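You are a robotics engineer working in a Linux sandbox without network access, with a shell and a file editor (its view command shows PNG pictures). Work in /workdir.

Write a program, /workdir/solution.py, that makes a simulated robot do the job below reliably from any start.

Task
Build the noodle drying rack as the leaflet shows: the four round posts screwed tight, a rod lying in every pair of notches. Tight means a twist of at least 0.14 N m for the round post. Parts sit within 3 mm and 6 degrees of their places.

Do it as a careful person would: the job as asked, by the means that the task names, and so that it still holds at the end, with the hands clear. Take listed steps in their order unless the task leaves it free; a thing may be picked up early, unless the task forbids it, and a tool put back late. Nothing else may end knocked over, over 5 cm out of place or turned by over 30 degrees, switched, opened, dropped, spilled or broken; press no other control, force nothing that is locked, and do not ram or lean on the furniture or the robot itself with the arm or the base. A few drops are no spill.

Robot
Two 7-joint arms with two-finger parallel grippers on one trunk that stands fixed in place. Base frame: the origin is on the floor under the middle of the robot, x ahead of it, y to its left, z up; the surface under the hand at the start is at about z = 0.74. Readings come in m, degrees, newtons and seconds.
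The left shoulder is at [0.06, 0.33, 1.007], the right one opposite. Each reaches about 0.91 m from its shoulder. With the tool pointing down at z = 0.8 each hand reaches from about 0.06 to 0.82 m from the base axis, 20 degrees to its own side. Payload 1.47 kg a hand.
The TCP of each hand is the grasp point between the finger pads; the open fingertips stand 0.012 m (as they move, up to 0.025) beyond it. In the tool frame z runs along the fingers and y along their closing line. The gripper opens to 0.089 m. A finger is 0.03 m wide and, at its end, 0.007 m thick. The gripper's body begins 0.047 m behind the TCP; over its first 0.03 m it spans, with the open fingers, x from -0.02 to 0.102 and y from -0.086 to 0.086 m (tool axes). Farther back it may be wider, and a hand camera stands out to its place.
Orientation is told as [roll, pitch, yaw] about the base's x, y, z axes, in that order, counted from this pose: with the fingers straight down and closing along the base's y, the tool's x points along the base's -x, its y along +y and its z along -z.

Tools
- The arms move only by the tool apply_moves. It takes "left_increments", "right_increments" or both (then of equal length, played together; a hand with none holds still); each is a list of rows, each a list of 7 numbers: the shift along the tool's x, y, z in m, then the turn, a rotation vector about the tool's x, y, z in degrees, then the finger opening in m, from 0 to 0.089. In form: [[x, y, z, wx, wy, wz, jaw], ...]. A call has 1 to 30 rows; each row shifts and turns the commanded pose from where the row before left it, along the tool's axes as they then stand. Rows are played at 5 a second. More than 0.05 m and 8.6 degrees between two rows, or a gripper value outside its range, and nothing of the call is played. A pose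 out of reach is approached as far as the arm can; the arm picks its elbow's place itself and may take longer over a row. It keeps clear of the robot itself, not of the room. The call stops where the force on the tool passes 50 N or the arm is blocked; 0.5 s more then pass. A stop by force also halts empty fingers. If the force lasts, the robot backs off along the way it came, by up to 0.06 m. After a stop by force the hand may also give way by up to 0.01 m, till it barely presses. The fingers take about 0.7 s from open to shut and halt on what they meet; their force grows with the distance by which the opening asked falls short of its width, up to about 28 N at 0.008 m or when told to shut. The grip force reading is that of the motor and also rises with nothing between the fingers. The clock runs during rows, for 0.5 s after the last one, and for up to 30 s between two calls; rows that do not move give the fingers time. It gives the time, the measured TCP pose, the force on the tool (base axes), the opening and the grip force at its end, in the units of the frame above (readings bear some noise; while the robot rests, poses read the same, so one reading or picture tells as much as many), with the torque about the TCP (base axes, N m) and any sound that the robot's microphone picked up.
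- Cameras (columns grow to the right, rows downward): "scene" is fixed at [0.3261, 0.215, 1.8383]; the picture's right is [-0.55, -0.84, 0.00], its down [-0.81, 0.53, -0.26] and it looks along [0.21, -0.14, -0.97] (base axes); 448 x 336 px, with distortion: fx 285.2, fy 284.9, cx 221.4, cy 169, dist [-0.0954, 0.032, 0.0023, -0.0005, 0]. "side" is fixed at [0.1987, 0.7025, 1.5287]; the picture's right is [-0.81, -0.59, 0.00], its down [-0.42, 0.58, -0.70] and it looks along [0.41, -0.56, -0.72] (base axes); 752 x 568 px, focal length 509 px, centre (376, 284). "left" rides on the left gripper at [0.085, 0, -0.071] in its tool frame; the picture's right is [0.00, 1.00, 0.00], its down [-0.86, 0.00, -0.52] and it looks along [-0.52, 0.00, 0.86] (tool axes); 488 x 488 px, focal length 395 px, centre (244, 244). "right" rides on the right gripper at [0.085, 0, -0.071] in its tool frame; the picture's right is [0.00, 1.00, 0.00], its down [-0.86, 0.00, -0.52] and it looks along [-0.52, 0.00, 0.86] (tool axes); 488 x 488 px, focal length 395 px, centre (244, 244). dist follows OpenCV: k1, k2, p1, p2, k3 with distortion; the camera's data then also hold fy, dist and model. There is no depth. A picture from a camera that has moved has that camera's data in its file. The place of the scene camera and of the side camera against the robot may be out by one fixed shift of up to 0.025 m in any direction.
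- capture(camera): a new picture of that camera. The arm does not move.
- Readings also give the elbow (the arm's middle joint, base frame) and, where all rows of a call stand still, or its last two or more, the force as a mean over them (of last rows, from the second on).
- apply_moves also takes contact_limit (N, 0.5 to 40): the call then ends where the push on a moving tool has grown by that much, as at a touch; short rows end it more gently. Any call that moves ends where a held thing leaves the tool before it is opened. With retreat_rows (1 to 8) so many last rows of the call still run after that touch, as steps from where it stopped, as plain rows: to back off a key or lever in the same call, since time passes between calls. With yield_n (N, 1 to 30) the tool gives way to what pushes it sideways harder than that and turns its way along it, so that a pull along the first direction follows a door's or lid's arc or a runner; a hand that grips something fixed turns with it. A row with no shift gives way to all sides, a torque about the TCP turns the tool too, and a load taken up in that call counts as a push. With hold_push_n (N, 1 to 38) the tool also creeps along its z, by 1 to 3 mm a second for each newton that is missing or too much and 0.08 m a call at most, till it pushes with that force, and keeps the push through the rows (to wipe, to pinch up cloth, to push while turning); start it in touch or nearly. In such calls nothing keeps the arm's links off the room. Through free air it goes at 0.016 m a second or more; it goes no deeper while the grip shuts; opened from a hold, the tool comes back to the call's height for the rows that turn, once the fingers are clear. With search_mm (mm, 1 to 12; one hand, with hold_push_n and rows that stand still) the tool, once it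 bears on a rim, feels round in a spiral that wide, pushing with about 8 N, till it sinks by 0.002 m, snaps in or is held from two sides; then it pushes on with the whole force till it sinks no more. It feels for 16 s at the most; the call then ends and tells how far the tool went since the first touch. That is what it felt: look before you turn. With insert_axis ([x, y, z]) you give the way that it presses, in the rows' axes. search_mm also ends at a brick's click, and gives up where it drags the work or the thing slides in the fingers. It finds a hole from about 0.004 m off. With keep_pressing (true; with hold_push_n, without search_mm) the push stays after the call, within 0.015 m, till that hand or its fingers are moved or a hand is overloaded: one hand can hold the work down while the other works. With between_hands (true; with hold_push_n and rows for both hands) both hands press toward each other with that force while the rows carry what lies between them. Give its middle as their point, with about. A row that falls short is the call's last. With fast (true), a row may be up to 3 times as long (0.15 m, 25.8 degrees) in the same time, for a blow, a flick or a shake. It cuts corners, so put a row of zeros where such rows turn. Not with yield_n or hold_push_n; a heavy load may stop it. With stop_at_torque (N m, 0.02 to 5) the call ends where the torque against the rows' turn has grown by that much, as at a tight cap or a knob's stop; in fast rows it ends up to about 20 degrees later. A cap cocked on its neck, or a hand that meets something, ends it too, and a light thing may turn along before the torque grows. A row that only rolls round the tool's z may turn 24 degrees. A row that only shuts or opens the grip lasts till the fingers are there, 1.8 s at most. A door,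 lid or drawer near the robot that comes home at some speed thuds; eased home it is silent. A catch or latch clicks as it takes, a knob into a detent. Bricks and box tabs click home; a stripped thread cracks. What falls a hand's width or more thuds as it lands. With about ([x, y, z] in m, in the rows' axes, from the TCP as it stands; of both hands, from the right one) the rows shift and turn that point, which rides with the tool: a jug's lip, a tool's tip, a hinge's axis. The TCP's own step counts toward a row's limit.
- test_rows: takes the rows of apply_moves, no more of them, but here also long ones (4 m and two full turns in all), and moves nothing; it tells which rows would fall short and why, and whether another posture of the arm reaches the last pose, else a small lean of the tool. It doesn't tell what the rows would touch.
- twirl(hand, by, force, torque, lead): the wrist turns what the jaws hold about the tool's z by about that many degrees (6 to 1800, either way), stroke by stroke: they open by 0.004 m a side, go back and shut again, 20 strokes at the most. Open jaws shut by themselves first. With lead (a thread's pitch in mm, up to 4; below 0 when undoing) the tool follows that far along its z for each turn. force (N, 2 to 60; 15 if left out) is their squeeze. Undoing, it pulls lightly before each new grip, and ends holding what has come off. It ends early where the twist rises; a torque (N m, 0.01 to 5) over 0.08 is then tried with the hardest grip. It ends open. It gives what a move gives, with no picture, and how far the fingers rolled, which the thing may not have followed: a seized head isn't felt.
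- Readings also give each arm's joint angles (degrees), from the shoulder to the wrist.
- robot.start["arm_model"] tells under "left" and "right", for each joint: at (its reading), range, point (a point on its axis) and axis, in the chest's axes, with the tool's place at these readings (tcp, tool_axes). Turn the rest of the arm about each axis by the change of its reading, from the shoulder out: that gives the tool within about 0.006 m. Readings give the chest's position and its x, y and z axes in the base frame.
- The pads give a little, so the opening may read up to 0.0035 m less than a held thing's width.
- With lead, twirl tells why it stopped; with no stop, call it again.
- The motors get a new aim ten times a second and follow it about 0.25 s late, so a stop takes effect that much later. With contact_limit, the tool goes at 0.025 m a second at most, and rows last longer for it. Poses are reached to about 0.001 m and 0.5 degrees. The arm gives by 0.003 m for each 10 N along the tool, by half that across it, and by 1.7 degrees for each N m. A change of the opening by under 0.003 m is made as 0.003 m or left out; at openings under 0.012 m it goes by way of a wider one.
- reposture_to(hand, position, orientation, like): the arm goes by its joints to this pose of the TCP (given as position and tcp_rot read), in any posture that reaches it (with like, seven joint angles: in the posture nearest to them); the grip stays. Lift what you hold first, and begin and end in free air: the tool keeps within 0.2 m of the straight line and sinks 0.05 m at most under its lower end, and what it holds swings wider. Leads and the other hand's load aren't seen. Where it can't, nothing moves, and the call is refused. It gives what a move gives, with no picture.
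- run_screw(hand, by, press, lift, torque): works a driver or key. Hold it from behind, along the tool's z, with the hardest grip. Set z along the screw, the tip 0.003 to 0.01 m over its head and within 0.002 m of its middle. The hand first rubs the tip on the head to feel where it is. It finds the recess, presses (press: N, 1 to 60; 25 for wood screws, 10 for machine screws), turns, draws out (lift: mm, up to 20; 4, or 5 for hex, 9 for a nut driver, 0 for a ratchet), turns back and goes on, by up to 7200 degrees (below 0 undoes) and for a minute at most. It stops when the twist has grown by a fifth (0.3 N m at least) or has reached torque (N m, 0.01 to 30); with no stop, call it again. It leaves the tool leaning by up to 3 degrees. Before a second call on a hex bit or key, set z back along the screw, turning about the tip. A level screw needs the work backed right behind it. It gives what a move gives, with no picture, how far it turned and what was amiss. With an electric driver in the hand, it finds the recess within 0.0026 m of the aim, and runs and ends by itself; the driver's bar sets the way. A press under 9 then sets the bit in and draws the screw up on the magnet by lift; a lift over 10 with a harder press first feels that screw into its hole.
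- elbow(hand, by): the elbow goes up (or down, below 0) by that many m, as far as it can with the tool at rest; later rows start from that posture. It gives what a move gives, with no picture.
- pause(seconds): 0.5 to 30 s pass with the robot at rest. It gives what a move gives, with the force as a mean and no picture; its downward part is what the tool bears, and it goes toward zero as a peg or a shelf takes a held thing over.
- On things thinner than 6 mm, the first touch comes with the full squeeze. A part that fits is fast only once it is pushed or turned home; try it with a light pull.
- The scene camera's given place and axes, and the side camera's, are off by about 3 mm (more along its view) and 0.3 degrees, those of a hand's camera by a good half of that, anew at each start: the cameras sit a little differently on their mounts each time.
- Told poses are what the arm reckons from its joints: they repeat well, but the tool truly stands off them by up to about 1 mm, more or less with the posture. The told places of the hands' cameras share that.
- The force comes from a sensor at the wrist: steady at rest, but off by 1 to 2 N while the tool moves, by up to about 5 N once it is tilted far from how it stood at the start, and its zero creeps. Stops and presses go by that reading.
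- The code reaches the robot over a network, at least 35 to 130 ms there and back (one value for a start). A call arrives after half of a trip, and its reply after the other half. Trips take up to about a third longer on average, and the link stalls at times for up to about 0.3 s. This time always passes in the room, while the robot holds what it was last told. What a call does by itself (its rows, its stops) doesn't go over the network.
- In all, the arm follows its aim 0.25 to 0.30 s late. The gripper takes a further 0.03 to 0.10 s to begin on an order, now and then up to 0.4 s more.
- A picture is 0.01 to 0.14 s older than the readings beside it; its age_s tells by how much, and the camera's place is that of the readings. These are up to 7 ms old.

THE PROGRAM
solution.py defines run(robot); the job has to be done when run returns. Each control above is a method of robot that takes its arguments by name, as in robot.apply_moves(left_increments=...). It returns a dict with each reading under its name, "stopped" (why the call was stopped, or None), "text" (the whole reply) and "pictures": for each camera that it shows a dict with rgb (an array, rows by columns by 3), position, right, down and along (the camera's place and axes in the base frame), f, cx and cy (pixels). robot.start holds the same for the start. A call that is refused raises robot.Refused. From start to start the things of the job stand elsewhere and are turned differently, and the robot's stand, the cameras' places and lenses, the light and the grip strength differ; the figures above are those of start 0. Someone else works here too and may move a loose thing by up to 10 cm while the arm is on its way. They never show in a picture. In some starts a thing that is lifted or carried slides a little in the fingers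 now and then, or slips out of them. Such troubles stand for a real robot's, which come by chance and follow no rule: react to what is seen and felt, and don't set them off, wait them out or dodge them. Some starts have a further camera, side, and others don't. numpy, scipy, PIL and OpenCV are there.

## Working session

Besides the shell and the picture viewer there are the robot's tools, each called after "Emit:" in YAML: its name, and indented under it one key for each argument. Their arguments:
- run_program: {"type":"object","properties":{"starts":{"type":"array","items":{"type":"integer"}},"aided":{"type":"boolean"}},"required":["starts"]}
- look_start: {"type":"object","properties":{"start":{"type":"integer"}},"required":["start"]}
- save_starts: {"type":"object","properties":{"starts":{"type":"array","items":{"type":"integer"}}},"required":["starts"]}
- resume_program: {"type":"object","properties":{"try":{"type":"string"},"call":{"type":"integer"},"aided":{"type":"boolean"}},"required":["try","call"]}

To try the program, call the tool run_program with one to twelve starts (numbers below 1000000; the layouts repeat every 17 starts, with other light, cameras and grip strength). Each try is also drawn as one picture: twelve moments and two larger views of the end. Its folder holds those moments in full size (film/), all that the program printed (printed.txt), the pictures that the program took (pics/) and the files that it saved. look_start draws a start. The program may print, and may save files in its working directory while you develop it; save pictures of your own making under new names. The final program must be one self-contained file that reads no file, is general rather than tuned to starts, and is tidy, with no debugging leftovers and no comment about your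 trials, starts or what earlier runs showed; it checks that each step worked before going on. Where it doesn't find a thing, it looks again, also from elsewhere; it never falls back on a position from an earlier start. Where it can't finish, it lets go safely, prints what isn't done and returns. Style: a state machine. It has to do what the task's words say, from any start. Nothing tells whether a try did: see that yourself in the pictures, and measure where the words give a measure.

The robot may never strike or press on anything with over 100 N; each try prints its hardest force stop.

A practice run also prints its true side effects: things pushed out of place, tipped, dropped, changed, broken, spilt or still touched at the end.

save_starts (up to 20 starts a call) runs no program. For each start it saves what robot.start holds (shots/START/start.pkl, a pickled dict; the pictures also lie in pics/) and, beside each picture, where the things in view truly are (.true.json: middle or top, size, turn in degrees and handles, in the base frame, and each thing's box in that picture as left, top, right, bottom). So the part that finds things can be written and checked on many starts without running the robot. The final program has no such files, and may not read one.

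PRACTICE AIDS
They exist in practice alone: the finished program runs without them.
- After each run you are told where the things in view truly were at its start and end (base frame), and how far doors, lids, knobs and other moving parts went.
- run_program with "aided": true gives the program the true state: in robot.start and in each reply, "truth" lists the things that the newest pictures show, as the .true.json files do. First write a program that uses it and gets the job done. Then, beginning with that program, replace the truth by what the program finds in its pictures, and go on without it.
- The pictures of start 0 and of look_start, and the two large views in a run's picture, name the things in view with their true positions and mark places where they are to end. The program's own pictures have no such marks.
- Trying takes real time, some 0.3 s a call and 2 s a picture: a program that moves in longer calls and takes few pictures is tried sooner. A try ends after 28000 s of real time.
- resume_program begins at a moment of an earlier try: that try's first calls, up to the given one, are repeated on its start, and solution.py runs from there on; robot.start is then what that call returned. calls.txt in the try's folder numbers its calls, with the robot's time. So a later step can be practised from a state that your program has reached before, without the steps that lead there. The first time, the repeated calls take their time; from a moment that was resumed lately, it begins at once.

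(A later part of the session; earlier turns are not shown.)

```bash
cd /workdir && cat src/e_scene.py
```

```text
# ---------------------------------------------------------------- what is where

STOCK = {RAIL: 4, ROD: 8, ROUND_POST: 4, SQUARE_POST: 4}
SURE_FIT, GOOD_FIT, FAIR_FIT = 0.58, 0.45, 0.35
THREAD, PITCH = 0.0042, 0.001       # a round post slides onto its stud up to THREAD above its seat
TOLERANCE = {SQUARE_POST: 0.0027, ROUND_POST: 0.0021, RAIL: 0.0022, ROD: 0.0018}
MAX_CORRECTIONS = 4


class Slot:
    """A place on the rack; `entry` is how far above it a part first meets what holds it."""

    def __init__(self, step, shape, place, entry, supports=()):
        self.step, self.shape, self.place, self.entry, self.supports = step, shape, place, entry, supports
        self.part, self.tight = None, False
        self.correction = None      # the shift that the part needs although it sits on its supports
        self.attempts, self.corrections = 0, 0

    def fill(self, part):
        self.part, self.tight, self.correction = part, False, None

    def ask_for(self, correction):
        self.correction = correction if self.corrections < MAX_CORRECTIONS else None

    @property
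    def done(self):
        return self.part is not None and self.correction is None and (self.tight or self.shape is not ROUND_POST)

    def __str__(self):
        return f"step {self.step}, {self.shape.name} at {np.round(self.place[:3, 3], 3).tolist()} on the base"


def rack_slots():
    """The places of all parts, by the steps of the leaflet (step 1 is the base itself)."""
    slots, holders = [], [[]] * 4
    for step, shape, level in ((2, SQUARE_POST, 0.0), (5, ROUND_POST, POST + RAIL_BODY)):
        into, onto = (TENON, STUD) if shape is SQUARE_POST else (STUD - RAIL_BODY, PIN)
        posts = [Slot(step, shape, pose((x, y, level)), into, below) for (x, y), below in zip(HOLES, holders)]
        rails = [Slot(step + 1, RAIL, pose((pair[0].place[0, 3], 0.0, level + POST), turn(Z, 90) @ LYING), onto, pair)
                 for pair in (posts[:2], posts[2:])]
        rods = [Slot(step + 2, ROD, pose((0.0, y, level + POST + RAIL_BODY + ROD_RADIUS), LYING), 0.009, rails)
                for y in NOTCHES]
        slots, holders = slots + posts + rails + rods, [[post] for post in posts]
    return slots


class Ground:
    """Heights of the table, the trays and other things, taken from their colours."""

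    def __init__(self, views, base, parts):
        parts = [part for part in parts if lowest(part) > (TABLE + TRAY) / 2]
        colour = Survey(views, parts).colours((TABLE + TRAY) / 2)
        wooden = np.logical_or(*material(colour)).astype(np.uint8)
        edge = int(np.median(np.argmax(cv2.erode(wooden, np.ones((9, 1))), 0))) - 4
        self.edge = Survey.grid[max(edge, 0), 0, 0]
        on_base = outside_base(base.pose, np.dstack([Survey.grid, wooden])) < 0.006
        other = ((wooden == 0) & ~on_base & (Survey.grid[..., 0] > self.edge + 0.004)).astype(np.uint8)
        other = cv2.morphologyEx(other, cv2.MORPH_CLOSE, np.ones((3, 3)))
        bulky = cv2.morphologyEx(other, cv2.MORPH_OPEN, np.ones((21, 21)))
        labels, trays = cv2.connectedComponents(bulky)[1], np.zeros_like(other)
        under_parts = [labels[self.cells(part.middle)] for part in parts]
        for label in {label for label in under_parts if label and under_parts.count(label) > 2}:
            corners = cv2.boxPoints(cv2.minAreaRect(cv2.findNonZero((labels == label).astype(np.uint8))))
            cv2.fillConvexPoly(trays, np.rint(corners).astype(np.int32), 1)
        elsewhere = 1 - cv2.dilate(trays, np.ones((9, 9)))
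        things = cv2.dilate(bulky * elsewhere, np.ones((31, 31))) * other * elsewhere
        things = cv2.morphologyEx(things, cv2.MORPH_CLOSE, np.ones((61, 61)))       # closed over wood-coloured print
        depth = cv2.distanceTransform(things, cv2.DIST_L2, 3) * CELL
        self.heights = np.where(trays, TRAY, TABLE + things * np.minimum(0.02 + 1.5 * depth, 0.2)).astype(np.float32)
        self.room = cv2.distanceTransform((self.heights < TABLE + 0.001).astype(np.uint8), cv2.DIST_L2, 3) * CELL
        self.heights = cv2.dilate(self.heights, np.ones((3, 3)))

    @staticmethod
    def cells(points):
        index = np.rint((np.asarray(points)[..., :2] - Survey.grid[0, 0]) / CELL).astype(int)
        return tuple(np.moveaxis(np.clip(index, 0, np.array(Survey.grid.shape[:2]) - 1), -1, 0))


def rail_roll(rail):
    return angle_between(rail[:3, 0], Z)


def outside_base(base, points):
    """How far points lie outside the outline of the base at pose `base`."""
    return np.max(np.abs(carried(inverse(base), points)[..., :2]) - BASE_HALF, -1)


class Scene:
    """The base, the parts on it and the loose ones, kept up to date from pictures."""

    def __init__(self):
        self.base, self.ground = None, None
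        self.slots, self.loose = rack_slots(), []
        self.holders = np.zeros((0, 4))      # cups, pegs and cradles on the trays, as balls
        self.mirages = []                    # matches that a closer look did not bear out
        self.snags = []                      # tool poses at which a move was stopped
        self.shut_in = None                  # the loose part for whose sake rods are taken out of the rack

    def rack(self):
        return [self.base] + [slot.part for slot in self.slots if slot.part]

    def others(self, *parts):
        return [part for part in self.rack() + self.loose if part not in parts]

    def missing(self, shape):
        return STOCK[shape] - sum(part.shape is shape for part in self.others())

    def supplier(self, arms, shape):
        """The arm that has the loose parts of this shape at hand."""
        stock = [part.middle for part in self.loose if part.shape is shape] or [self.base.middle]
        return min(arms, key=lambda arm: length(arm.shoulder - np.mean(stock, 0)))

    def height(self, points):
        on_base = outside_base(self.base.pose, points) < 0.003
        return np.maximum(self.ground.heights[Ground.cells(points)], BASE_TOP * on_base)

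    def forget(self, part):
        self.loose = [other for other in self.loose if other is not part]
        for slot in self.slots:
            if slot.part is part:
                slot.fill(None)

    def obstacles(self, *but):
        return np.vstack([self.holders] + [part.balls() for part in self.others(*but)])

    def open_space(self, *but):
        """For every cell of the ground, how far around it is level and bare."""
        heights = self.height(np.dstack([Survey.grid, self.ground.heights])).astype(np.float32)
        bare = (cv2.morphologyEx(heights, cv2.MORPH_GRADIENT, np.ones((3, 3))) < 0.002) & (heights < BASE_TOP + 0.001)
        bare &= Survey.grid[..., 0] > self.ground.edge
        bare[Ground.cells(self.obstacles(*but))] = False
        return cv2.distanceTransform(bare.astype(np.uint8), cv2.DIST_L2, 3) * CELL

    def headroom(self, tool, opening):
        """How far the hand stays above the ground."""
        corners = carried(tool, hand_corners(opening))
        return np.min(corners[:, 2] - self.height(corners))

    def clearance(self, arm, tool, opening, obstacles, load=None):
        """The smallest gap between the arm, with what it holds, and everything else; the ground may come closer."""
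        gap = min(hand_gap(hand_boxes(opening), tool, obstacles), arm.forearm_gap(tool, obstacles),
                  self.headroom(tool, opening) + 0.003)
        return min(gap, self.part_clearance(Part(load.shape, tool @ load.pose), obstacles)) if load else gap

    def part_clearance(self, part, obstacles, sagging=False):
        """The smallest gap around a held part; if `sagging`, also when it slides down and tips in the fingers."""
        balls = part.balls()[::2]
        sag = sagging * (0.014 + 0.5 * length(balls[:, :2] - part.middle[:2]))
        offsets = balls[:, None, :3] - obstacles[:, :3]
        offsets[..., 2] -= np.clip(offsets[..., 2], 0.0, sag[:, None])
        gaps = length(offsets) - balls[:, 3:] - obstacles[:, 3]
        return min(gaps.min(initial=1.0), np.min(balls[:, 2] - balls[:, 3] - sag - self.height(balls[:, :3])))

    def misgiving(self, tools):
        """A cost for tool poses like those at which a move was stopped."""
        return sum(3.0 * (length((tools - snag)[..., :2, 3]) < 0.02) * (likeness(tools, snag) > 2.95) for snag in self.snags)

    def target(self, slot):
        """Where the slot's part belongs, going by the parts that carry it."""
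        place = self.base.pose @ slot.place
        supports = [support.part for support in slot.supports if support.part]
        if not supports:
            return place
        if slot.shape is ROD:
            points = [min(carried(rail.pose, [(RAIL_BODY, 0, notch) for notch in NOTCHES]),
                          key=lambda point: length(point - place[:3, 3])) for rail in supports]
        else:
            points = [carried(post.pose, (0, 0, POST + 0.02)) for post in supports]
        shift = (np.mean(points, 0) - place[:3, 3]) * (1, 1, 0)
        if slot.shape is ROD:
            shift -= place[:3, 2] * (shift @ place[:3, 2])
        if len(points) == 2:
            place = turned(place, place[:3, 3], Z, wrapped(heading(points[1] - points[0]) - heading(place[:3, 2]), 180))
        return shifted(place, shift)

    def offset(self, slot, part):
        return part.middle - Part(slot.shape, self.base.pose @ slot.place).middle

    def misplacement(self, slot, part):
        """How far the part is from the slot's place; infinite unless it sits on the slot's supports."""
        offset, axis = self.offset(slot, part), (self.base.pose @ slot.place)[:3, 2]
        if slot.shape in STANDING:      # a post cannot sink below its seat
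            seated = offset[2] < 0.004 + THREAD * (slot.shape is ROUND_POST)
        else:                           # both ends have to be in line with their notches or pins
            reach, play, rise = (0.125, 0.0055, 0.007) if slot.shape is ROD else (0.085, 0.009, 0.004)
            aside = np.abs(np.array([offset, reach * part.pose[:3, 2]]) @ np.cross(Z, axis)).sum()
            seated = aside < play and abs(offset[2]) < rise and (slot.shape is ROD or rail_roll(part.pose) < 5.0)
        level = abs(wrapped(angle_between(part.pose[:3, 2], axis), 180)) < 5.0
        return length(offset[:2]) if seated and level and length(offset[:2]) < 0.011 else np.inf

    def way_home(self, slot):
        """The level shift that brings the slot's part to its place; a rod can only go lengthwise."""
        way, axis = -self.offset(slot, slot.part) * (1, 1, 0), (self.base.pose @ slot.place)[:3, 2]
        return axis * (way @ axis) if slot.shape is ROD else way

    def measure(self, part, views, shift, spin):
        """Where a resting part is in a close look, if it is near where it was thought to be; else None."""
        spread, others = [shift, shift, 0.0007, 0.4, 0.4, spin], self.others(part)
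        found = fit([part], views, others, pose(part.middle), spread)
        result = Part(part.shape, found.motion @ part.pose)
        if found.score < FAIR_FIT or not has_its_colour(result, found.score, views, others):
            return None
        for step in (-0.034, -0.017, 0.017, 0.034) if part.shape is RAIL else ():      # its teeth repeat
            rival = Part(RAIL, result.pose @ pose(step * Z))
            if fit([rival], views, others, pose(rival.middle), spread).score > found.score + 0.04:
                return None
        return result.pose

    def locate(self, part, views, shift, tilt, least=GOOD_FIT):
        """Fits a part's pose, searching on where the match is a poor one; returns the score, or 0 if not found."""
        roll = 0.0 if part.shape in (ROUND_POST, ROD) else tilt
        vaguest = [0.002, 0.002, 0.0005, 0, 0, 12.0] if part.shape is SQUARE_POST else [0.0005, 0.0005, 0.008, 0, 0, 0]
        best, views = Fit(np.eye(4), 0.0, 0, None), from_one_camera(part, views)
        for stage, spread in enumerate(([shift] * 3 + [tilt, tilt, roll], vaguest,
                                        [1.5 * shift] * 3 + [3 * tilt, 3 * tilt, 6 * roll], [0.001] * 3 + [1.0, 1.0, roll])):
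            if stage == 0 or stage == 1 and part.shape is ROD or 0.2 < best.score < 0.66:
                trial = Part(part.shape, best.motion @ part.pose)
                found = fit([trial], views, self.others(part), pose(trial.middle, trial.pose[:3, :3]), spread)
                if found.score > best.score and found.seen > 30:
                    best = found._replace(motion=found.motion @ best.motion)
        moved = Part(part.shape, best.motion @ part.pose)
        if best.score < least or lowest(moved) < TABLE - 0.004:
            return 0.0
        if not has_its_colour(moved, best.score, views, self.others(part)):
            return 0.0
        part.pose = moved.pose
        return best.score

    def sight_rack(self, views, focus, shift=0.002, spin=0.7, within=np.inf):
        """The motion from where the rack is believed to stand to where these views show it; None if they do not."""
        found = fit(self.rack(), views, self.loose, pose(focus), [shift, shift, 0.0005, 0.0, 0.0, spin], within)
        return found.motion if found.score > FAIR_FIT else None

    def refit_rack(self, views, shift=0.002, spin=0.7):
        """Measures anew where the base stands, with everything on it; tells whether it was seen."""
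        motion = self.sight_rack(views, self.base.middle, shift, spin)
        if motion is not None:
            self.move_rack(shifted(motion, (BASE_TOP - (motion @ self.base.pose)[2, 3]) * Z))
        return motion is not None

    def move_rack(self, motion):
        riders = [part for part in self.loose if outside_base(self.base.pose, part.middle) < 0.0]
        for part in self.rack() + riders:
            part.pose = motion @ part.pose

    def find_base(self, views):
        """Looks for the base all over the table; what stands on it goes along."""
        best = Fit(None, FAIR_FIT, 0, None)
        for guess in Survey(views).candidates(BASE, RESTS[BASE][0], TABLE, 6):
            found = fit([guess], views, [], guess.pose, [0.004, 0.004, 0.0, 0.0, 0.0, 1.5])
            if found.score > best.score:
                best = found._replace(motion=found.motion @ guess.pose)
        if best.motion is None:
            return False
        self.base = self.base or Part(BASE, best.motion)
        flip = pose(rotation=turn(Z, 180 * (best.motion[:3, 0] @ self.base.pose[:3, 0] < 0)))
        self.move_rack(best.motion @ flip @ inverse(self.base.pose))
        return True

    def is_borne(self, part):
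        """Whether the part rests low down, on the base or on other parts, and reaches into nothing."""
        balls, contact = part.balls(), max(overlap(part, other) for other in self.others(part))
        outside = outside_base(self.base.pose, balls[:, :3])
        if np.any((outside < -0.004) & (balls[:, 2] < BASE_TOP - 0.008 * (part.shape is SQUARE_POST))):
            return False
        if contact > 0.005 or self.ground and np.mean(self.ground.heights[Ground.cells(balls)] > TRAY + 0.005) > 0.2:
            return False
        return lowest(part) < (BASE_TOP + 0.006 if outside.min() < 0.0 else TRAY + 0.016) or contact > -0.005

    def find_loose(self, views, shape, floors, rests, tries):
        """Matches for the missing parts of one shape, each with its score."""
        survey, matches = Survey(views, self.others(self.base)), []
        area = self.ground is None or self.ground.heights < TRAY + 0.005
        for floor, rest in itertools.product(floors, rests):
            for guess in survey.candidates(shape, rest, floor, tries * (1 + self.missing(shape)), area):
                contact = max(overlap(guess, other) for other in self.others())
                if floor <= BASE_TOP or contact > -0.008:
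                    score = self.locate(guess, views, 0.003, 1.5)
                    if score and self.is_borne(guess):
                        matches.append((score, guess))
        return matches

    def doubt(self, part):
        """How much less a match counts where there was a false one before, or along the base's rim, which looks alike."""
        along_rim = np.median(np.abs(outside_base(self.base.pose, part.balls()[:, :3]))) < 0.016
        return 0.1 * (along_rim + sum(length(part.middle - mirage.middle) < 0.008 for mirage in self.mirages))

    def admit(self, matches, least):
        """Takes the best matches for real parts, as long as some are missing and there is room for them."""
        for score, part in sorted(((score - self.doubt(part), part) for score, part in matches), key=lambda match: -match[0]):
            vacant = part not in self.loose and all(overlap(part, other) < 0.005 for other in self.others())
            if score > least and self.missing(part.shape) > 0 and vacant:
                self.loose.append(part)

    def take_stock(self, views):
        """Keeps the loose parts that are still in place and looks for the others, in likely places first."""
        matches = [(self.locate(part, views, 0.002, 1.0, FAIR_FIT + 0.04), part) for part in self.loose]
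        self.loose = [part for score, part in matches if score and not self.is_astray(part)]
        self.admit(matches, SURE_FIT)
        for slot in filter(self.may_have_caught, self.slots):
            part = Part(slot.shape, self.target(slot))
            if self.locate(part, views, 0.0015, 0.7, GOOD_FIT + 0.05) and np.isfinite(self.misplacement(slot, part)):
                slot.fill(part)
        on_rack = sorted({BASE_TOP + slot.place[2, 3] + 0.022 for slot in self.slots if slot.part and slot.shape is RAIL})
        stages = (([TRAY - 0.001], lambda shape: RESTS[shape][:1], 3),
                  ([TRAY - 0.004, BASE_TOP] + on_rack, RESTS.get, 3),
                  ([TRAY - 0.003, BASE_TOP], leaning_rests, 1))
        for (floors, rests, tries), shape in itertools.product(stages, STOCK):
            if self.missing(shape) > 0:
                matches += self.find_loose(views, shape, floors, rests(shape), tries)
                self.admit(matches, SURE_FIT)
        for slot, angle in itertools.product(self.slots, range(0, 360, 30)):        # a post may be stuck askew
            if slot.shape in STANDING and self.may_have_caught(slot):
                mouth = shifted(self.target(slot), 0.7 * slot.entry * Z)
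                part = Part(slot.shape, turned(mouth, mouth[:3, 3], toward(angle), 15.0))
                if self.locate(part, views, 0.003, 3.0, SURE_FIT) and length((part.pose - mouth)[:3, 3]) < 0.01:
                    self.loose.append(part)
        self.admit(matches, GOOD_FIT)

    def may_have_caught(self, slot):
        """Whether a missing part could have dropped into the slot."""
        supported = all(support.part for support in slot.supports)
        return not slot.part and supported and self.missing(slot.shape) > 0 and not self.occupants(slot)

    def covered(self, slot):
        """Whether other parts of the rack rest on the slot's part or hide it."""
        return any(slot in other.supports or other.shape is slot.shape is ROD and other.step > slot.step
                   for other in self.slots if other.part)

    def frames_at_rest(self):
        """Whether no frame is due to be shifted and no screwing is under way; either makes the rods creep."""
        return (all(slot.correction is None for slot in self.slots if slot.shape is not ROD)
                and len({slot.done for slot in self.slots if slot.shape is ROUND_POST}) == 1)

    def review(self, views):
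        """Measures the topmost parts of the rack and notes which of them are gone, unseated or shifted."""
        for slot in reversed(self.slots):
            if not slot.part or self.covered(slot):
                continue
            part, slot.correction = slot.part, None
            if not self.locate(part, views, 0.0015, 0.7, FAIR_FIT):
                print(f"{slot}: not seen there")
                slot.fill(None)
                continue
            error = self.misplacement(slot, part)
            if np.isinf(error):
                if not slot.tight:
                    print(f"{slot}: not seated")
                    slot.fill(None)
                    self.loose.append(part)
            elif slot.shape is ROD:     # its height is hard to see, and it follows the frames when they are set right
                part.pose = shifted(self.target(slot), -self.way_home(slot))
                if error > TOLERANCE[ROD] and length(self.way_home(slot)) > 0.001 and self.frames_at_rest():
                    slot.ask_for(self.way_home(slot))
            elif error > TOLERANCE[slot.shape]:
                slot.ask_for(self.way_home(slot))
            elif slot.shape in STANDING:
                part.pose = shifted(self.base.pose @ slot.place, THREAD * (slot.shape is ROUND_POST and not slot.tight) * Z)

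    def occupants(self, slot):
        """The loose parts that lie where the slot's part belongs, or that it would shut in again."""
        return [part for part in self.loose if overlap(part, Part(slot.shape, self.target(slot))) > -0.002
                or slot.shape is ROD and part is self.shut_in]

    def free_rods(self):
        """The rods in the rack that can be lifted straight out of it."""
        top = max((slot.step for slot in self.slots if slot.part and slot.shape is RAIL), default=0)
        return [slot.part for slot in self.slots if slot.part and slot.shape is ROD and slot.step > top]

    def is_astray(self, part):
        """Whether the loose part lies off the trays or by the base, where the growing rack may shut it in."""
        return abs(self.height(part.middle) - TRAY) > 0.002 or outside_base(self.base.pose, part.balls()[:, :3]).min() < 0.02

    def note_holders(self):
        """Remembers the cups, pegs and cradles that the parts rest in at the start."""
        for part in self.loose:
            if part.shape in (SQUARE_POST, ROUND_POST) and part.pose[2, 2] > 0.98:
                radius = 0.013 if part.shape is SQUARE_POST else 0.005
                self.holders = np.vstack([self.holders, [*part.pose[:2, 3], TRAY + 0.004, radius]])
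            elif part.shape is ROD and part.pose[2, 3] > TRAY + 0.011:
                cradles = carried(part.pose, [(0, 0, -0.11), (0, 0, 0.11)]) - 0.008 * Z
                self.holders = np.vstack([self.holders, np.column_stack([cradles, (0.011, 0.011)])])
```

```bash
cd /workdir && cat src/f_plan.py
```

```text
# ---------------------------------------------------------------- planning

PAD = 0.011             # how far the fingertips reach past the line along which they hold a part
SHORT_PAD = 0.0065      # the same for a rod that is to be laid on the table
SHALLOW_PAD = -0.0035   # and for a part that is only tipped or swept
NARROW = 0.0065         # the least by which the fingers open wider than a part
ROOMY, TIGHT = 0.003, 0.0005        # the clearance that is wanted round the hand, and the least that will do
LIFT = 0.035            # the straight way up that frees a part from what holds it
HOVER = 0.07            # the height over a part from which the hand takes a look at it
TIPPING = 55.0
STROKE_STEP = 8
TILTS = (0, 8, -8, 15, -15, 22, -22, 30, -30, 38, -38, 46, -46)

# How a part is held: its width, the opening to approach with, places along it to hold it by (best first), further ones
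# for laying it aside, the steps in which the fingers can go round it, and the turns that leave it looking the same.
Handling = namedtuple("Handling", "width opening holds spare_holds roll_step symmetries")
Plan = namedtuple("Plan", "arm part grip opening goal cost")


def symmetries(roll_step, flips):
    return np.array([pose(rotation=turn(X, flip) @ turn(Z, roll)) for flip in flips for roll in range(0, 360, roll_step)])


def on_axis(*heights, x=0.0):
    return [(x, 0.0, z) for z in heights]


POST_HOLDS = on_axis(POST - 0.016, POST - 0.028, POST - 0.042)
HANDLING = {
    SQUARE_POST: Handling(0.022, 0.037, POST_HOLDS, on_axis(0.035, 0.016), 90, symmetries(90, [0])),
    ROUND_POST: Handling(0.022, 0.037, POST_HOLDS, on_axis(0.035, 0.016), 15, symmetries(15, [0])),
    RAIL: Handling(0.022, 0.035, on_axis(0, 0.034, -0.034, x=0.0125), on_axis(0.06, -0.06, 0.085, -0.085, x=0.0125),
                   90, symmetries(360, [0, 180])),
    ROD: Handling(0.012, 0.021, on_axis(0, 0.025, -0.025, 0.05, -0.05, 0.075, -0.075), on_axis(0.1, -0.1, 0.125, -0.125),
                  15, symmetries(15, [0, 180]))}


def grasps(scene, part, pad=PAD, anywhere=False):
    """Tool poses that hold the part with the fingertips clear of the ground, and a cost for each."""
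    handling = HANDLING[part.shape]
    first_roll = heading(part.pose[2, :2]) + 90.0 if handling.roll_step < 90 else 0.0
    tools, costs = [], []
    for roll in range(0, 360, handling.roll_step):
        closing = part.pose[:3, :3] @ toward(first_roll + roll)
        if abs(closing[2]) > (0.3 if handling.roll_step < 90 else 0.72):
            continue
        for tilt, (rank, hold) in itertools.product(TILTS, enumerate(handling.holds + anywhere * handling.spare_holds)):
            along = turn(closing, tilt) @ unit(closing * closing[2] - Z)
            tool = pose(carried(part.pose, hold) - (finger_tip(0.0) - pad) * along,
                        np.column_stack([np.cross(closing, along), closing, along]))
            back = max(0.002 - scene.headroom(tool, handling.opening), 0.0) / max(-along[2], 0.1)
            slant = abs(along @ part.pose[:3, 2])
            if (pad - back) * np.sqrt(max(1 - slant ** 2, 0.0)) + 0.015 * slant > min(pad - 0.001, 0.004) and back < 0.015:
                tools.append(shifted(tool, -back * along))
                costs.append(0.3 * rank + 30.0 * back)
    return np.reshape(tools, (-1, 4, 4)), np.array(costs)


def strain(arm, tools):
    return np.maximum(arm.effort(tools), arm.effort(shifted(tools, LIFT * Z)))


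def poised(tool, height=LIFT):
    """The pose at this height over `tool` from which the fingers slide onto a part, even if they close on a slant."""
    return shifted(tool, height * Z - LIFT * tool[2, 1] * tool[:3, 1])


def access(scene, arm, tool, opening, obstacles):
    """The clearance of a hand on its way to `tool` and straight up from there."""
    way = [shifted(tool, height * Z) for height in (0.0, 0.02, 0.045, HOVER)]
    way += [poised(tool), poised(tool, HOVER)] if abs(tool[2, 1]) > 0.1 else []
    return min(scene.clearance(arm, step, opening, obstacles) for step in way)


def lies_under(part, balls, within=np.inf):
    """Whether any of the balls, but for those of pins and studs, is over the part and `within` that height of it."""
    own = part.balls()[:, None]
    rise = balls[:, 2] - own[..., 2]
    over = length(own[..., :2] - balls[:, :2]) < own[..., 3] + balls[:, 3] - 0.004
    return np.any(over & (rise > 0.008) & (rise < within) & (balls[:, 3] > 0.004))


def way_out(scene, arm, tool, opening, obstacles, load=None):
    """The level shift, mostly none at all, after which the hand can go straight up; None if it is shut in."""
    def room(step):
        return scene.clearance(arm, step, opening, obstacles, load)

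    least = min(room(tool) - 0.001, TIGHT)
    backward = heading(arm.wrist(tool) - (carried(tool, load.middle) if load else tool[:3, 3]))
    heights = np.arange(0.015, obstacles[:, 2].max() + 0.1 - tool[2, 3], 0.015)
    for distance, slant in [(0.0, 0), *itertools.product((0.03, 0.06, 0.1, 0.15, 0.22, 0.3), (0, 40, -40))]:
        way = distance * toward(backward + slant)
        steps = [share * way for share in np.linspace(1.0, 0.0, int(distance / 0.015), endpoint=False)]
        if (not distance or np.isfinite(arm.effort(shifted(tool, way)))) and all(
                room(shifted(tool, step)) > least for step in [way + height * Z for height in heights] + steps):
            return way
    return None


def room_to_pick(scene, arm, part, tool, obstacles, lifting=True):
    """The room round the hand and the opening that gives it; between close neighbours the fingers open less."""
    handling, ways = HANDLING[part.shape], []
    for opening in (handling.opening, handling.width + NARROW):
        ways.append((min(access(scene, arm, tool, opening, obstacles), (opening - handling.width) / 2,
                         hand_gap(hand_boxes(opening)[10:], tool, part.balls())), opening))
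        if not -0.005 < ways[0][0] < ROOMY:
            break
    room, opening = max(ways)
    load = Part(part.shape, inverse(tool) @ part.pose) if lifting else None
    if room > TIGHT and (lifting and lies_under(part, obstacles, LIFT + 0.02)
                         or way_out(scene, arm, shifted(tool, LIFT * Z), opening, obstacles, load) is None):
        return -1.0, opening
    return room, opening


def can_grip(scene, arms, part, room, pad=PAD, at=None):
    """Whether some arm can pick the part up with this much room, from where it is or from where the part `at` is."""
    tools, obstacles = grasps(scene, at or part, pad, anywhere=True)[0], scene.obstacles(part)
    return any(room_to_pick(scene, arm, at or part, tool, obstacles)[0] > room
               for arm in arms for tool in tools[np.isfinite(strain(arm, tools))])


def released(tool, shape):
    """The pose that lets go of a part without the lower finger sinking."""
    handling = HANDLING[shape]
    return shifted(tool, abs(tool[2, 1]) * (handling.opening - handling.width) / 2 * Z)


def plans(scene, arms, parts, goals, lifting=True, **manner):
    """Ways to bring one of `parts` to one of the poses `goals`, roomy and easy ones first."""
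    tables, totals = [], []
    for part in parts:
        tools, costs = grasps(scene, part, **manner)
        apart = max(outside_base(scene.base.pose, part.balls()[:, :3]).min(), 0.0)      # the rack soon shuts in near parts
        for order, arm in enumerate(arms):
            cost = costs + strain(arm, tools) + scene.misgiving(tools) + 0.3 * order + 1.5 * apart + 25.0 * min(apart, 0.12)
            picks = tools[np.isfinite(cost)]
            places = goals @ (inverse(part.pose) @ picks)[:, None]
            total = cost[np.isfinite(cost), None] + strain(arm, places) + scene.misgiving(places)
            tables += [(arm, part, picks, places, *index) for index in np.argwhere(np.isfinite(total))]
            totals += total[np.isfinite(total)].tolist()
    obstacles = {part: scene.obstacles(part) for part in parts}

    @functools.lru_cache(maxsize=None)
    def room_at(arm, part, tool):
        return room_to_pick(scene, arm, part, np.frombuffer(tool).reshape(4, 4), obstacles[part], lifting)

    order, tight = np.argsort(totals), []
    for index in order:
        arm, part, picks, places, pick, place = tables[index]
        room, opening = room_at(arm, part, picks[pick].tobytes())
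        if room > TIGHT:
            letting_go = released(places[pick, place], part.shape)
            room = min(room, access(scene, arm, letting_go, HANDLING[part.shape].opening, obstacles[part]))
            plan = Plan(arm, part, inverse(picks[pick]) @ part.pose, opening, goals[place], totals[index])
            if room > ROOMY and opening == HANDLING[part.shape].opening:
                yield plan
            elif room > TIGHT:
                tight.append(plan)
            if tight and totals[index] > tight[0].cost + 2.0:
                yield tight.pop(0)
    yield from tight


def resting_places(scene, part, rotation, near, aloof=False):
    """Poses of the part, with these axes or turned about the vertical, on bare level ground; nearest first.

    If `aloof`, places that are far from other parts and neither near the base nor behind it come first.
    """
    space, places = scene.open_space(part), []
    spots = Survey.grid[::12, ::12].reshape(-1, 2)
    remote = np.maximum(np.min([length(spots - shoulder[:2]) for shoulder in SHOULDERS.values()], 0) - 0.68, 0.0)
    for angle in range(0, 360, 30):
        axes = turn(Z, angle) @ rotation
        footprint = np.pad(spots, ((0, 0), (0, 1)))[:, None] + part.shape.balls[:, :3] @ axes.T
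        room = space[Ground.cells(footprint)].min(1)
        costs = length(spots - near[:2]) + (3.0 + 9.0 * aloof) * remote - 8.0 * np.minimum(room, 0.075 if aloof else 0.05)
        for reach in (0.0, 0.15) if aloof else ():
            costs -= 6.0 * np.minimum(outside_base(scene.base.pose, footprint - reach * X).min(1), 0.09)
        for spot, cost in zip(spots[room > 0.022], costs[room > 0.022]):
            height = scene.height(np.append(spot, 0.0)) - np.min(part.shape.edges[:, 0] @ axes[2])
            places.append((cost, pose([*spot, height], axes)))
    return [place for _, place in sorted(places, key=lambda entry: entry[0])]


def detours(scene, arms, part, goals=None, clear_of=None):
    """Ways to put a part on a bare spot from where it can go to one of `goals`, or else out of the way (of `clear_of`).

    A rail that lies on its side is tipped up, or else taken to where there is room for that.
    """
    variants = HANDLING[part.shape].symmetries[::max(1, 90 // HANDLING[part.shape].roll_step // 2)]
    rest = np.eye(3) if part.pose[2, 2] > 0.9 and part.shape in STANDING and goals is None else LYING
    if part.shape is RAIL and rail_roll(part.pose) > 60.0:
        rest = LYING @ turn(Z, 90.0 * round(rail_roll(part.pose) / 90.0))
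        places = resting_places(scene, part, rest @ turn(Z, -TIPPING), part.middle, aloof=goals is None)[:400:2]
        if places:
            yield from plans(scene, arms, [part], (np.array(places)[:, None] @ variants).reshape(-1, 4, 4), pad=SHALLOW_PAD)
        goals = None
    pad = SHORT_PAD if part.shape is ROD else PAD
    if not can_grip(scene, arms, part, TIGHT, pad):
        return
    near = part.middle if goals is None else (part.middle + scene.base.middle) / 2
    places = (place for place in resting_places(scene, part, rest, near, aloof=goals is None)
              if not clear_of or overlap(Part(part.shape, place), clear_of) < -0.09)
    for place in itertools.islice(places, 0, 420, 7):
        start, part.pose = part.pose, place
        useful = goals is None or next(plans(scene, arms, [part], goals), None)
        part.pose = start
        if useful:
            yield from itertools.islice(plans(scene, arms, [part], place @ variants, pad=pad, anywhere=True), 2)


def blockers(scene, arms, parts):
    """The movable parts that keep the hand from `parts`, each with the one it shuts in; those at the freest grasp first."""
    ranked = []
    for part, arm in itertools.product(parts, arms):
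        neighbours = [other for other in scene.loose + scene.free_rods() if other is not part and overlap(part, other) > -0.16]
        fixed, opening = scene.obstacles(part, *neighbours), HANDLING[part.shape].opening
        tools, costs = grasps(scene, part, anywhere=True)
        costs = costs + strain(arm, tools)
        feasible = np.argsort(costs)[:np.isfinite(costs).sum()]
        for index in feasible[::1 + len(feasible) // 100]:
            if access(scene, arm, tools[index], opening, fixed) > ROOMY:
                group = [other for other in neighbours if lies_under(part, other.balls())
                         or access(scene, arm, tools[index], opening, other.balls()) < ROOMY]
                ranked += [(len(group) + 0.3 * costs[index], other, part) for other in group]
    return list(dict.fromkeys(entry[1:] for entry in sorted(ranked, key=lambda entry: entry[0])))


def sweeps(scene, arms, part, where):
    """The poses a little to the side of `where` at which the lying part could be gripped."""
    for distance in (0.012, -0.012, 0.018, -0.018):
        moved = Part(part.shape, shifted(where, distance * unit(np.cross(Z, where[:3, 2]))))
        if scene.part_clearance(moved, scene.obstacles(part)) > -0.003 and can_grip(scene, arms, part, TIGHT, at=moved):
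            yield moved.pose


def nudges(scene, arms, parts):
    """Ways to sweep parts that lie too close to a ledge or a neighbour away from it, between the open fingers."""
    for part in parts:
        if abs(part.pose[2, 2]) < 0.5 and not can_grip(scene, arms, part, TIGHT):
            for goal in sweeps(scene, arms, part, part.pose):
                yield from plans(scene, arms, [part], goal[None], lifting=False, pad=SHALLOW_PAD, anywhere=True)


def shoving_tools(scene, part, way):
    """Tool poses with the closed fingertips behind the lying part, low enough to push it the whole `way`."""
    ahead, aside = unit(way), unit(np.cross(Z, way))
    points = carried(part.pose, part.shape.edges[:, 0])
    behind = part.middle + (np.min((points - part.middle) @ ahead) - 0.008) * ahead
    core = np.array([[*behind + distance * ahead, 0.0] for distance in np.arange(-0.02, 0.02, 0.003)])
    for spin, sideways, forward, offset in itertools.product(range(0, 360, 90), (0, 12, -12, 24, -24, 34, -34, 44, -44),
                                                             (0, 15, 30), (0.0, 0.004, -0.004, 0.008, -0.008)):
        rotation = hand_rotation(heading(ahead) + spin, sideways * aside + forward * ahead)
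        tips = behind + offset * aside - np.abs(ahead @ rotation[:, :2]) @ (0.015, 0.007) * ahead
        tool = pose(tips - finger_tip(0.0) * rotation[:, 2], rotation)
        tool[2, 3] += max(0.002 - min(scene.headroom(shifted(tool, share * way), 0.0) for share in np.linspace(0, 1, 5)), -0.003)
        miss = hand_gap(hand_boxes(0.0)[:4], shifted(tool, 0.02 * ahead), core)
        if miss < 0.003:
            yield tool, 100.0 * abs(offset) + 500.0 * miss


def shoves(scene, arms, parts):
    """Ways to push parts that lie where they cannot be gripped along their length, to where they can be gripped or swept."""
    for part in parts:
        if abs(part.pose[2, 2]) > 0.2 or can_grip(scene, arms, part, ROOMY):
            continue
        obstacles, axis, open_ways = scene.obstacles(part), unit(part.pose[:3, 2] * (1, 1, 0)), {-1, 1}
        for distance, sign in itertools.product(np.arange(0.03, 0.3, 0.02), (-1, 1)):
            way = sign * distance * axis
            moved = Part(part.shape, shifted(part.pose, way))
            if moved.middle[0] < scene.ground.edge + 0.05 or scene.part_clearance(moved, obstacles) < -0.005:
                open_ways.discard(sign)
            if sign not in open_ways or not can_grip(scene, arms, part, TIGHT, SHALLOW_PAD, at=moved):
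                continue
            if not can_grip(scene, arms, part, ROOMY, at=moved) and next(sweeps(scene, arms, part, moved.pose), None) is None:
                continue
            open_ways.discard(sign)
            options = [(cost + strain(arm, np.array([tool, shifted(tool, way)])).max() + scene.misgiving(tool), arm, tool)
                       for tool, cost in shoving_tools(scene, part, way) for arm in arms]
            for room, (cost, arm, tool) in itertools.product((ROOMY, 3 * TIGHT), sorted(options, key=lambda option: option[0])):
                if np.isfinite(cost) and all(access(scene, arm, shifted(tool, share * way), 0.0, obstacles) > room
                                             for share in np.linspace(0.0, 1.0, 9)):
                    yield Plan(arm, part, inverse(tool) @ part.pose, 0.0, moved.pose, cost)


def come_to_rest(shape, where):
    """Where a part ends up that is let go at this pose: a rail that leans on an edge falls over."""
    if shape is not RAIL:
        return where
    corners = carried(where, RAIL.edges[:, 0])
    fall = rail_roll(where) - 90.0 * np.floor((rail_roll(where) + 10.0) / 90.0)
    return turned(where, corners[corners[:, 2].argmin()], unit(np.cross(where[:3, 0], Z)), fall)


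def sag_room(scene, arm, tools, obstacles):
    """The gap that the held part keeps at these tool poses even if it slides and tips."""
    return min(scene.part_clearance(Part(arm.load.shape, tool @ arm.load.pose), obstacles, sagging=True) for tool in tools)


def route(scene, arm, goal, step):
    """Poses from here to `goal`, by the lowest way over the things in between."""
    start, obstacles = arm.aim, scene.obstacles()
    opening = round(arm.read("width"), 3)
    wanted = min(0.015, *(scene.clearance(arm, end, opening, obstacles, arm.load) - 0.002 for end in (start, goal)))
    heights = np.arange(max(start[2, 3], goal[2, 3]), max(start[2, 3], goal[2, 3], 1.19) + 0.01, 0.025)
    ways = [way_out(scene, arm, end, opening, obstacles, arm.load) for end in (start, goal)]
    out, back = ([shifted(end, way)] if np.any(way) else [] for end, way in zip((start, goal), ways))
    best, least_lack = None, np.inf
    for height in heights if arm.load else (0.0, *heights):
        gates = (out or [start]) + (back or [goal])
        corners = out + [shifted(gate, (height - gate[2, 3]) * Z) for gate in gates if height > gate[2, 3] + 0.002] + back
        poses = arm.path([corner for corner in corners for _ in range(2)] + [goal], step, 7.5)
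        poses = [arm.within_reach(tool) for tool in poses[:-1]] + [goal]
        lack = max(wanted - min(scene.clearance(arm, tool, opening, obstacles, arm.load) for tool in poses), 0.0)
        if arm.load:
            level = [tool for tool in poses if tool[2, 3] > height - 0.003]
            lack += 0.1 * max(0.003 - sag_room(scene, arm, level, obstacles), 0.0)
        if lack < least_lack - 0.0005 or lack == 0.0:
            best, least_lack = poses, lack
        if lack == 0.0:
            break
    return best


def lookout(scene, arm, slot, place, other_side):
    """The lowest safe tool pose beside the way down to `place` from which the camera sees past the held part.

    The part is not held nearer to the table's edge than it has to be.
    """
    ahead, aside = unit(place[:3, :2].T * (1, 1, 0))
    spots = [shifted(place, distance * ahead + side * aside)
             for distance in {ROD: [0.06], RAIL: [0.03]}.get(slot.shape, [0.0, 0.03]) for side in (-0.04, 0.04)]
    risks = np.array([arm.stretch(spot) / 10 + max(scene.ground.edge + 0.13 - spot[0, 3], 0.0) for spot in spots])
    options = itertools.product(slot.entry + np.arange(0.035, 0.22, 0.01), zip(-risks if other_side else risks, spots))
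    obstacles, opening = scene.obstacles(), round(arm.read("width"), 3)
    best, best_room = None, -np.inf
    for height, (_, spot) in sorted(options, key=lambda option: option[0] + option[1][0]):
        tools = [arm.within_reach(shifted(tool, height * Z)) for tool in (spot, place)]
        room = min(sag_room(scene, arm, tools, obstacles), *(scene.clearance(arm, tool, opening, obstacles) for tool in tools))
        if room > best_room:
            best, best_room = tools[0], room
        if room > 0.004:
            break
    return best


def strokes(scene, arm, post):
    """The tool poses of the longest easy stroke that screws the standing round post down."""
    hold, obstacles = carried(post.pose, POST_HOLDS[0]), scene.obstacles(post)
    opening, outward = HANDLING[ROUND_POST].opening, arm.bearing(hold)
    best, best_merit = [], -np.inf
    for lean in TILTS[:1] + TILTS[1::2]:
        rotation = hand_rotation(180.0 + outward, lean * toward(outward))
        middle = pose(hold - (finger_tip(0.0) - PAD) * rotation[:, 2], rotation)

        def usable(tool):
            return np.isfinite(arm.effort(shifted(tool, 0.015 * Z))) and scene.clearance(arm, tool, opening, obstacles) > ROOMY

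        halves = [list(itertools.takewhile(usable, (turned(middle, hold, Z, way * angle) for angle in range(first, 101, STROKE_STEP))))
                  for way, first in ((1, 0), (-1, STROKE_STEP))]
        stroke = halves[0][::-1] + halves[1] if halves[0] else []
        if len(stroke) > 3 and len(stroke) - 0.45 * lean > best_merit:
            best, best_merit = stroke, len(stroke) - 0.45 * lean
    return best


PUSH_OPENING = 0.07
Push = namedtuple("Push", "arm tools base")


def awkwardness(scene, arms, bases):
    """For each pose of the base, how hard its top places are for the arms that have the parts at hand."""
    total = np.zeros(len(bases))
    for slot in scene.slots[10:]:
        tools, costs = grasps(scene, Part(slot.shape, scene.base.pose @ slot.place))
        tools = bases[:, None] @ (inverse(scene.base.pose) @ tools[costs < 0.2])
        total += np.minimum(strain(scene.supplier(arms, slot.shape), tools).min(1), 25.0)
    return total


def base_room(scene, base):
    """The margin that the base at this pose keeps from the table's edge, the trays and loose parts."""
    rim = carried(base, BASE.edges[:, 0])
    parts = np.vstack([part.balls() for part in scene.loose] + [[0, 0, 0, 0]])
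    return min(rim[:, 0].min() - scene.ground.edge + 0.015, scene.ground.room[Ground.cells(rim)].min() - 0.012,
               np.min(outside_base(base, parts[:, :3]) - parts[:, 3]) - 0.025)


def pushes(scene, arms):
    """Ways to slide the base, with two fingertips on one side, to where the rack is easier to build."""
    base, slides = scene.base.pose, []
    room = min(base_room(scene, base) - 0.001, 0.0)
    for side, slant, distance, spin in itertools.product(range(4), (-18, -9, 0, 9, 18), np.arange(0.02, 0.13, 0.01),
                                                         (-14, -7, 0, 7, 14)):
        depth, width = np.roll(BASE_HALF, side)
        inward, along = base[:3, :3] @ toward(90 * side), base[:3, :3] @ toward(90 * side + 90)
        # where on that side a push gives this motion, for a plate that rubs evenly all over
        offset = -(0.1 ** 2 * np.radians(spin) / distance + depth * toward(slant)[1]) / toward(slant)[0]
        steps = [turned(shifted(base, share * distance * turn(Z, slant + share * spin / 2) @ inward),
                        base[:3, 3] + share * distance * turn(Z, slant + share * spin / 2) @ inward, Z, share * spin)
                 for share in np.linspace(0.0, 1.0, 5)]
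        if abs(offset) < width - 0.055 and all(base_room(scene, step) > room for step in steps[:0:-1]):
            slides.append((base[:3, 3] - depth * inward + offset * along, inward, steps, 10 * distance + 0.03 * abs(spin)))
    costs = awkwardness(scene, arms, np.array([slide[2][-1] for slide in slides] + [base]))
    costs[:-1] += [slide[3] + 5.0 for slide in slides]
    obstacles = scene.obstacles(scene.base)
    for index in itertools.takewhile(lambda index: index < len(slides), np.argsort(costs)):
        contact, inward, steps, _ = slides[index]
        for lean, arm, flip in itertools.product((0, 10, 18, 25, 32, 38), arms, (0, 180)):
            rotation = hand_rotation(heading(inward) + flip, -lean * inward)
            low = max(scene.height(contact - 0.03 * inward), TABLE) + 0.006
            corner = contact - (BASE_TOP - low) * (np.tan(np.radians(lean)) * inward + Z)
            tool = pose(corner - finger_tip(PUSH_OPENING) * rotation[:, 2] - 0.015 * (turn(np.cross(Z, inward), lean) @ inward),
                        rotation)
            tools = [shifted(tool, -0.014 * inward)] + [step @ inverse(base) @ tool for step in steps]
            if np.isfinite(strain(arm, np.array(tools))).all() and access(scene, arm, tools[0], PUSH_OPENING, obstacles) > 0.004 \
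                    and all(hand_gap(hand_boxes(PUSH_OPENING), tool, obstacles) > 0.004 for tool in tools):
                yield Push(arm, tools, steps[-1])
                break
```

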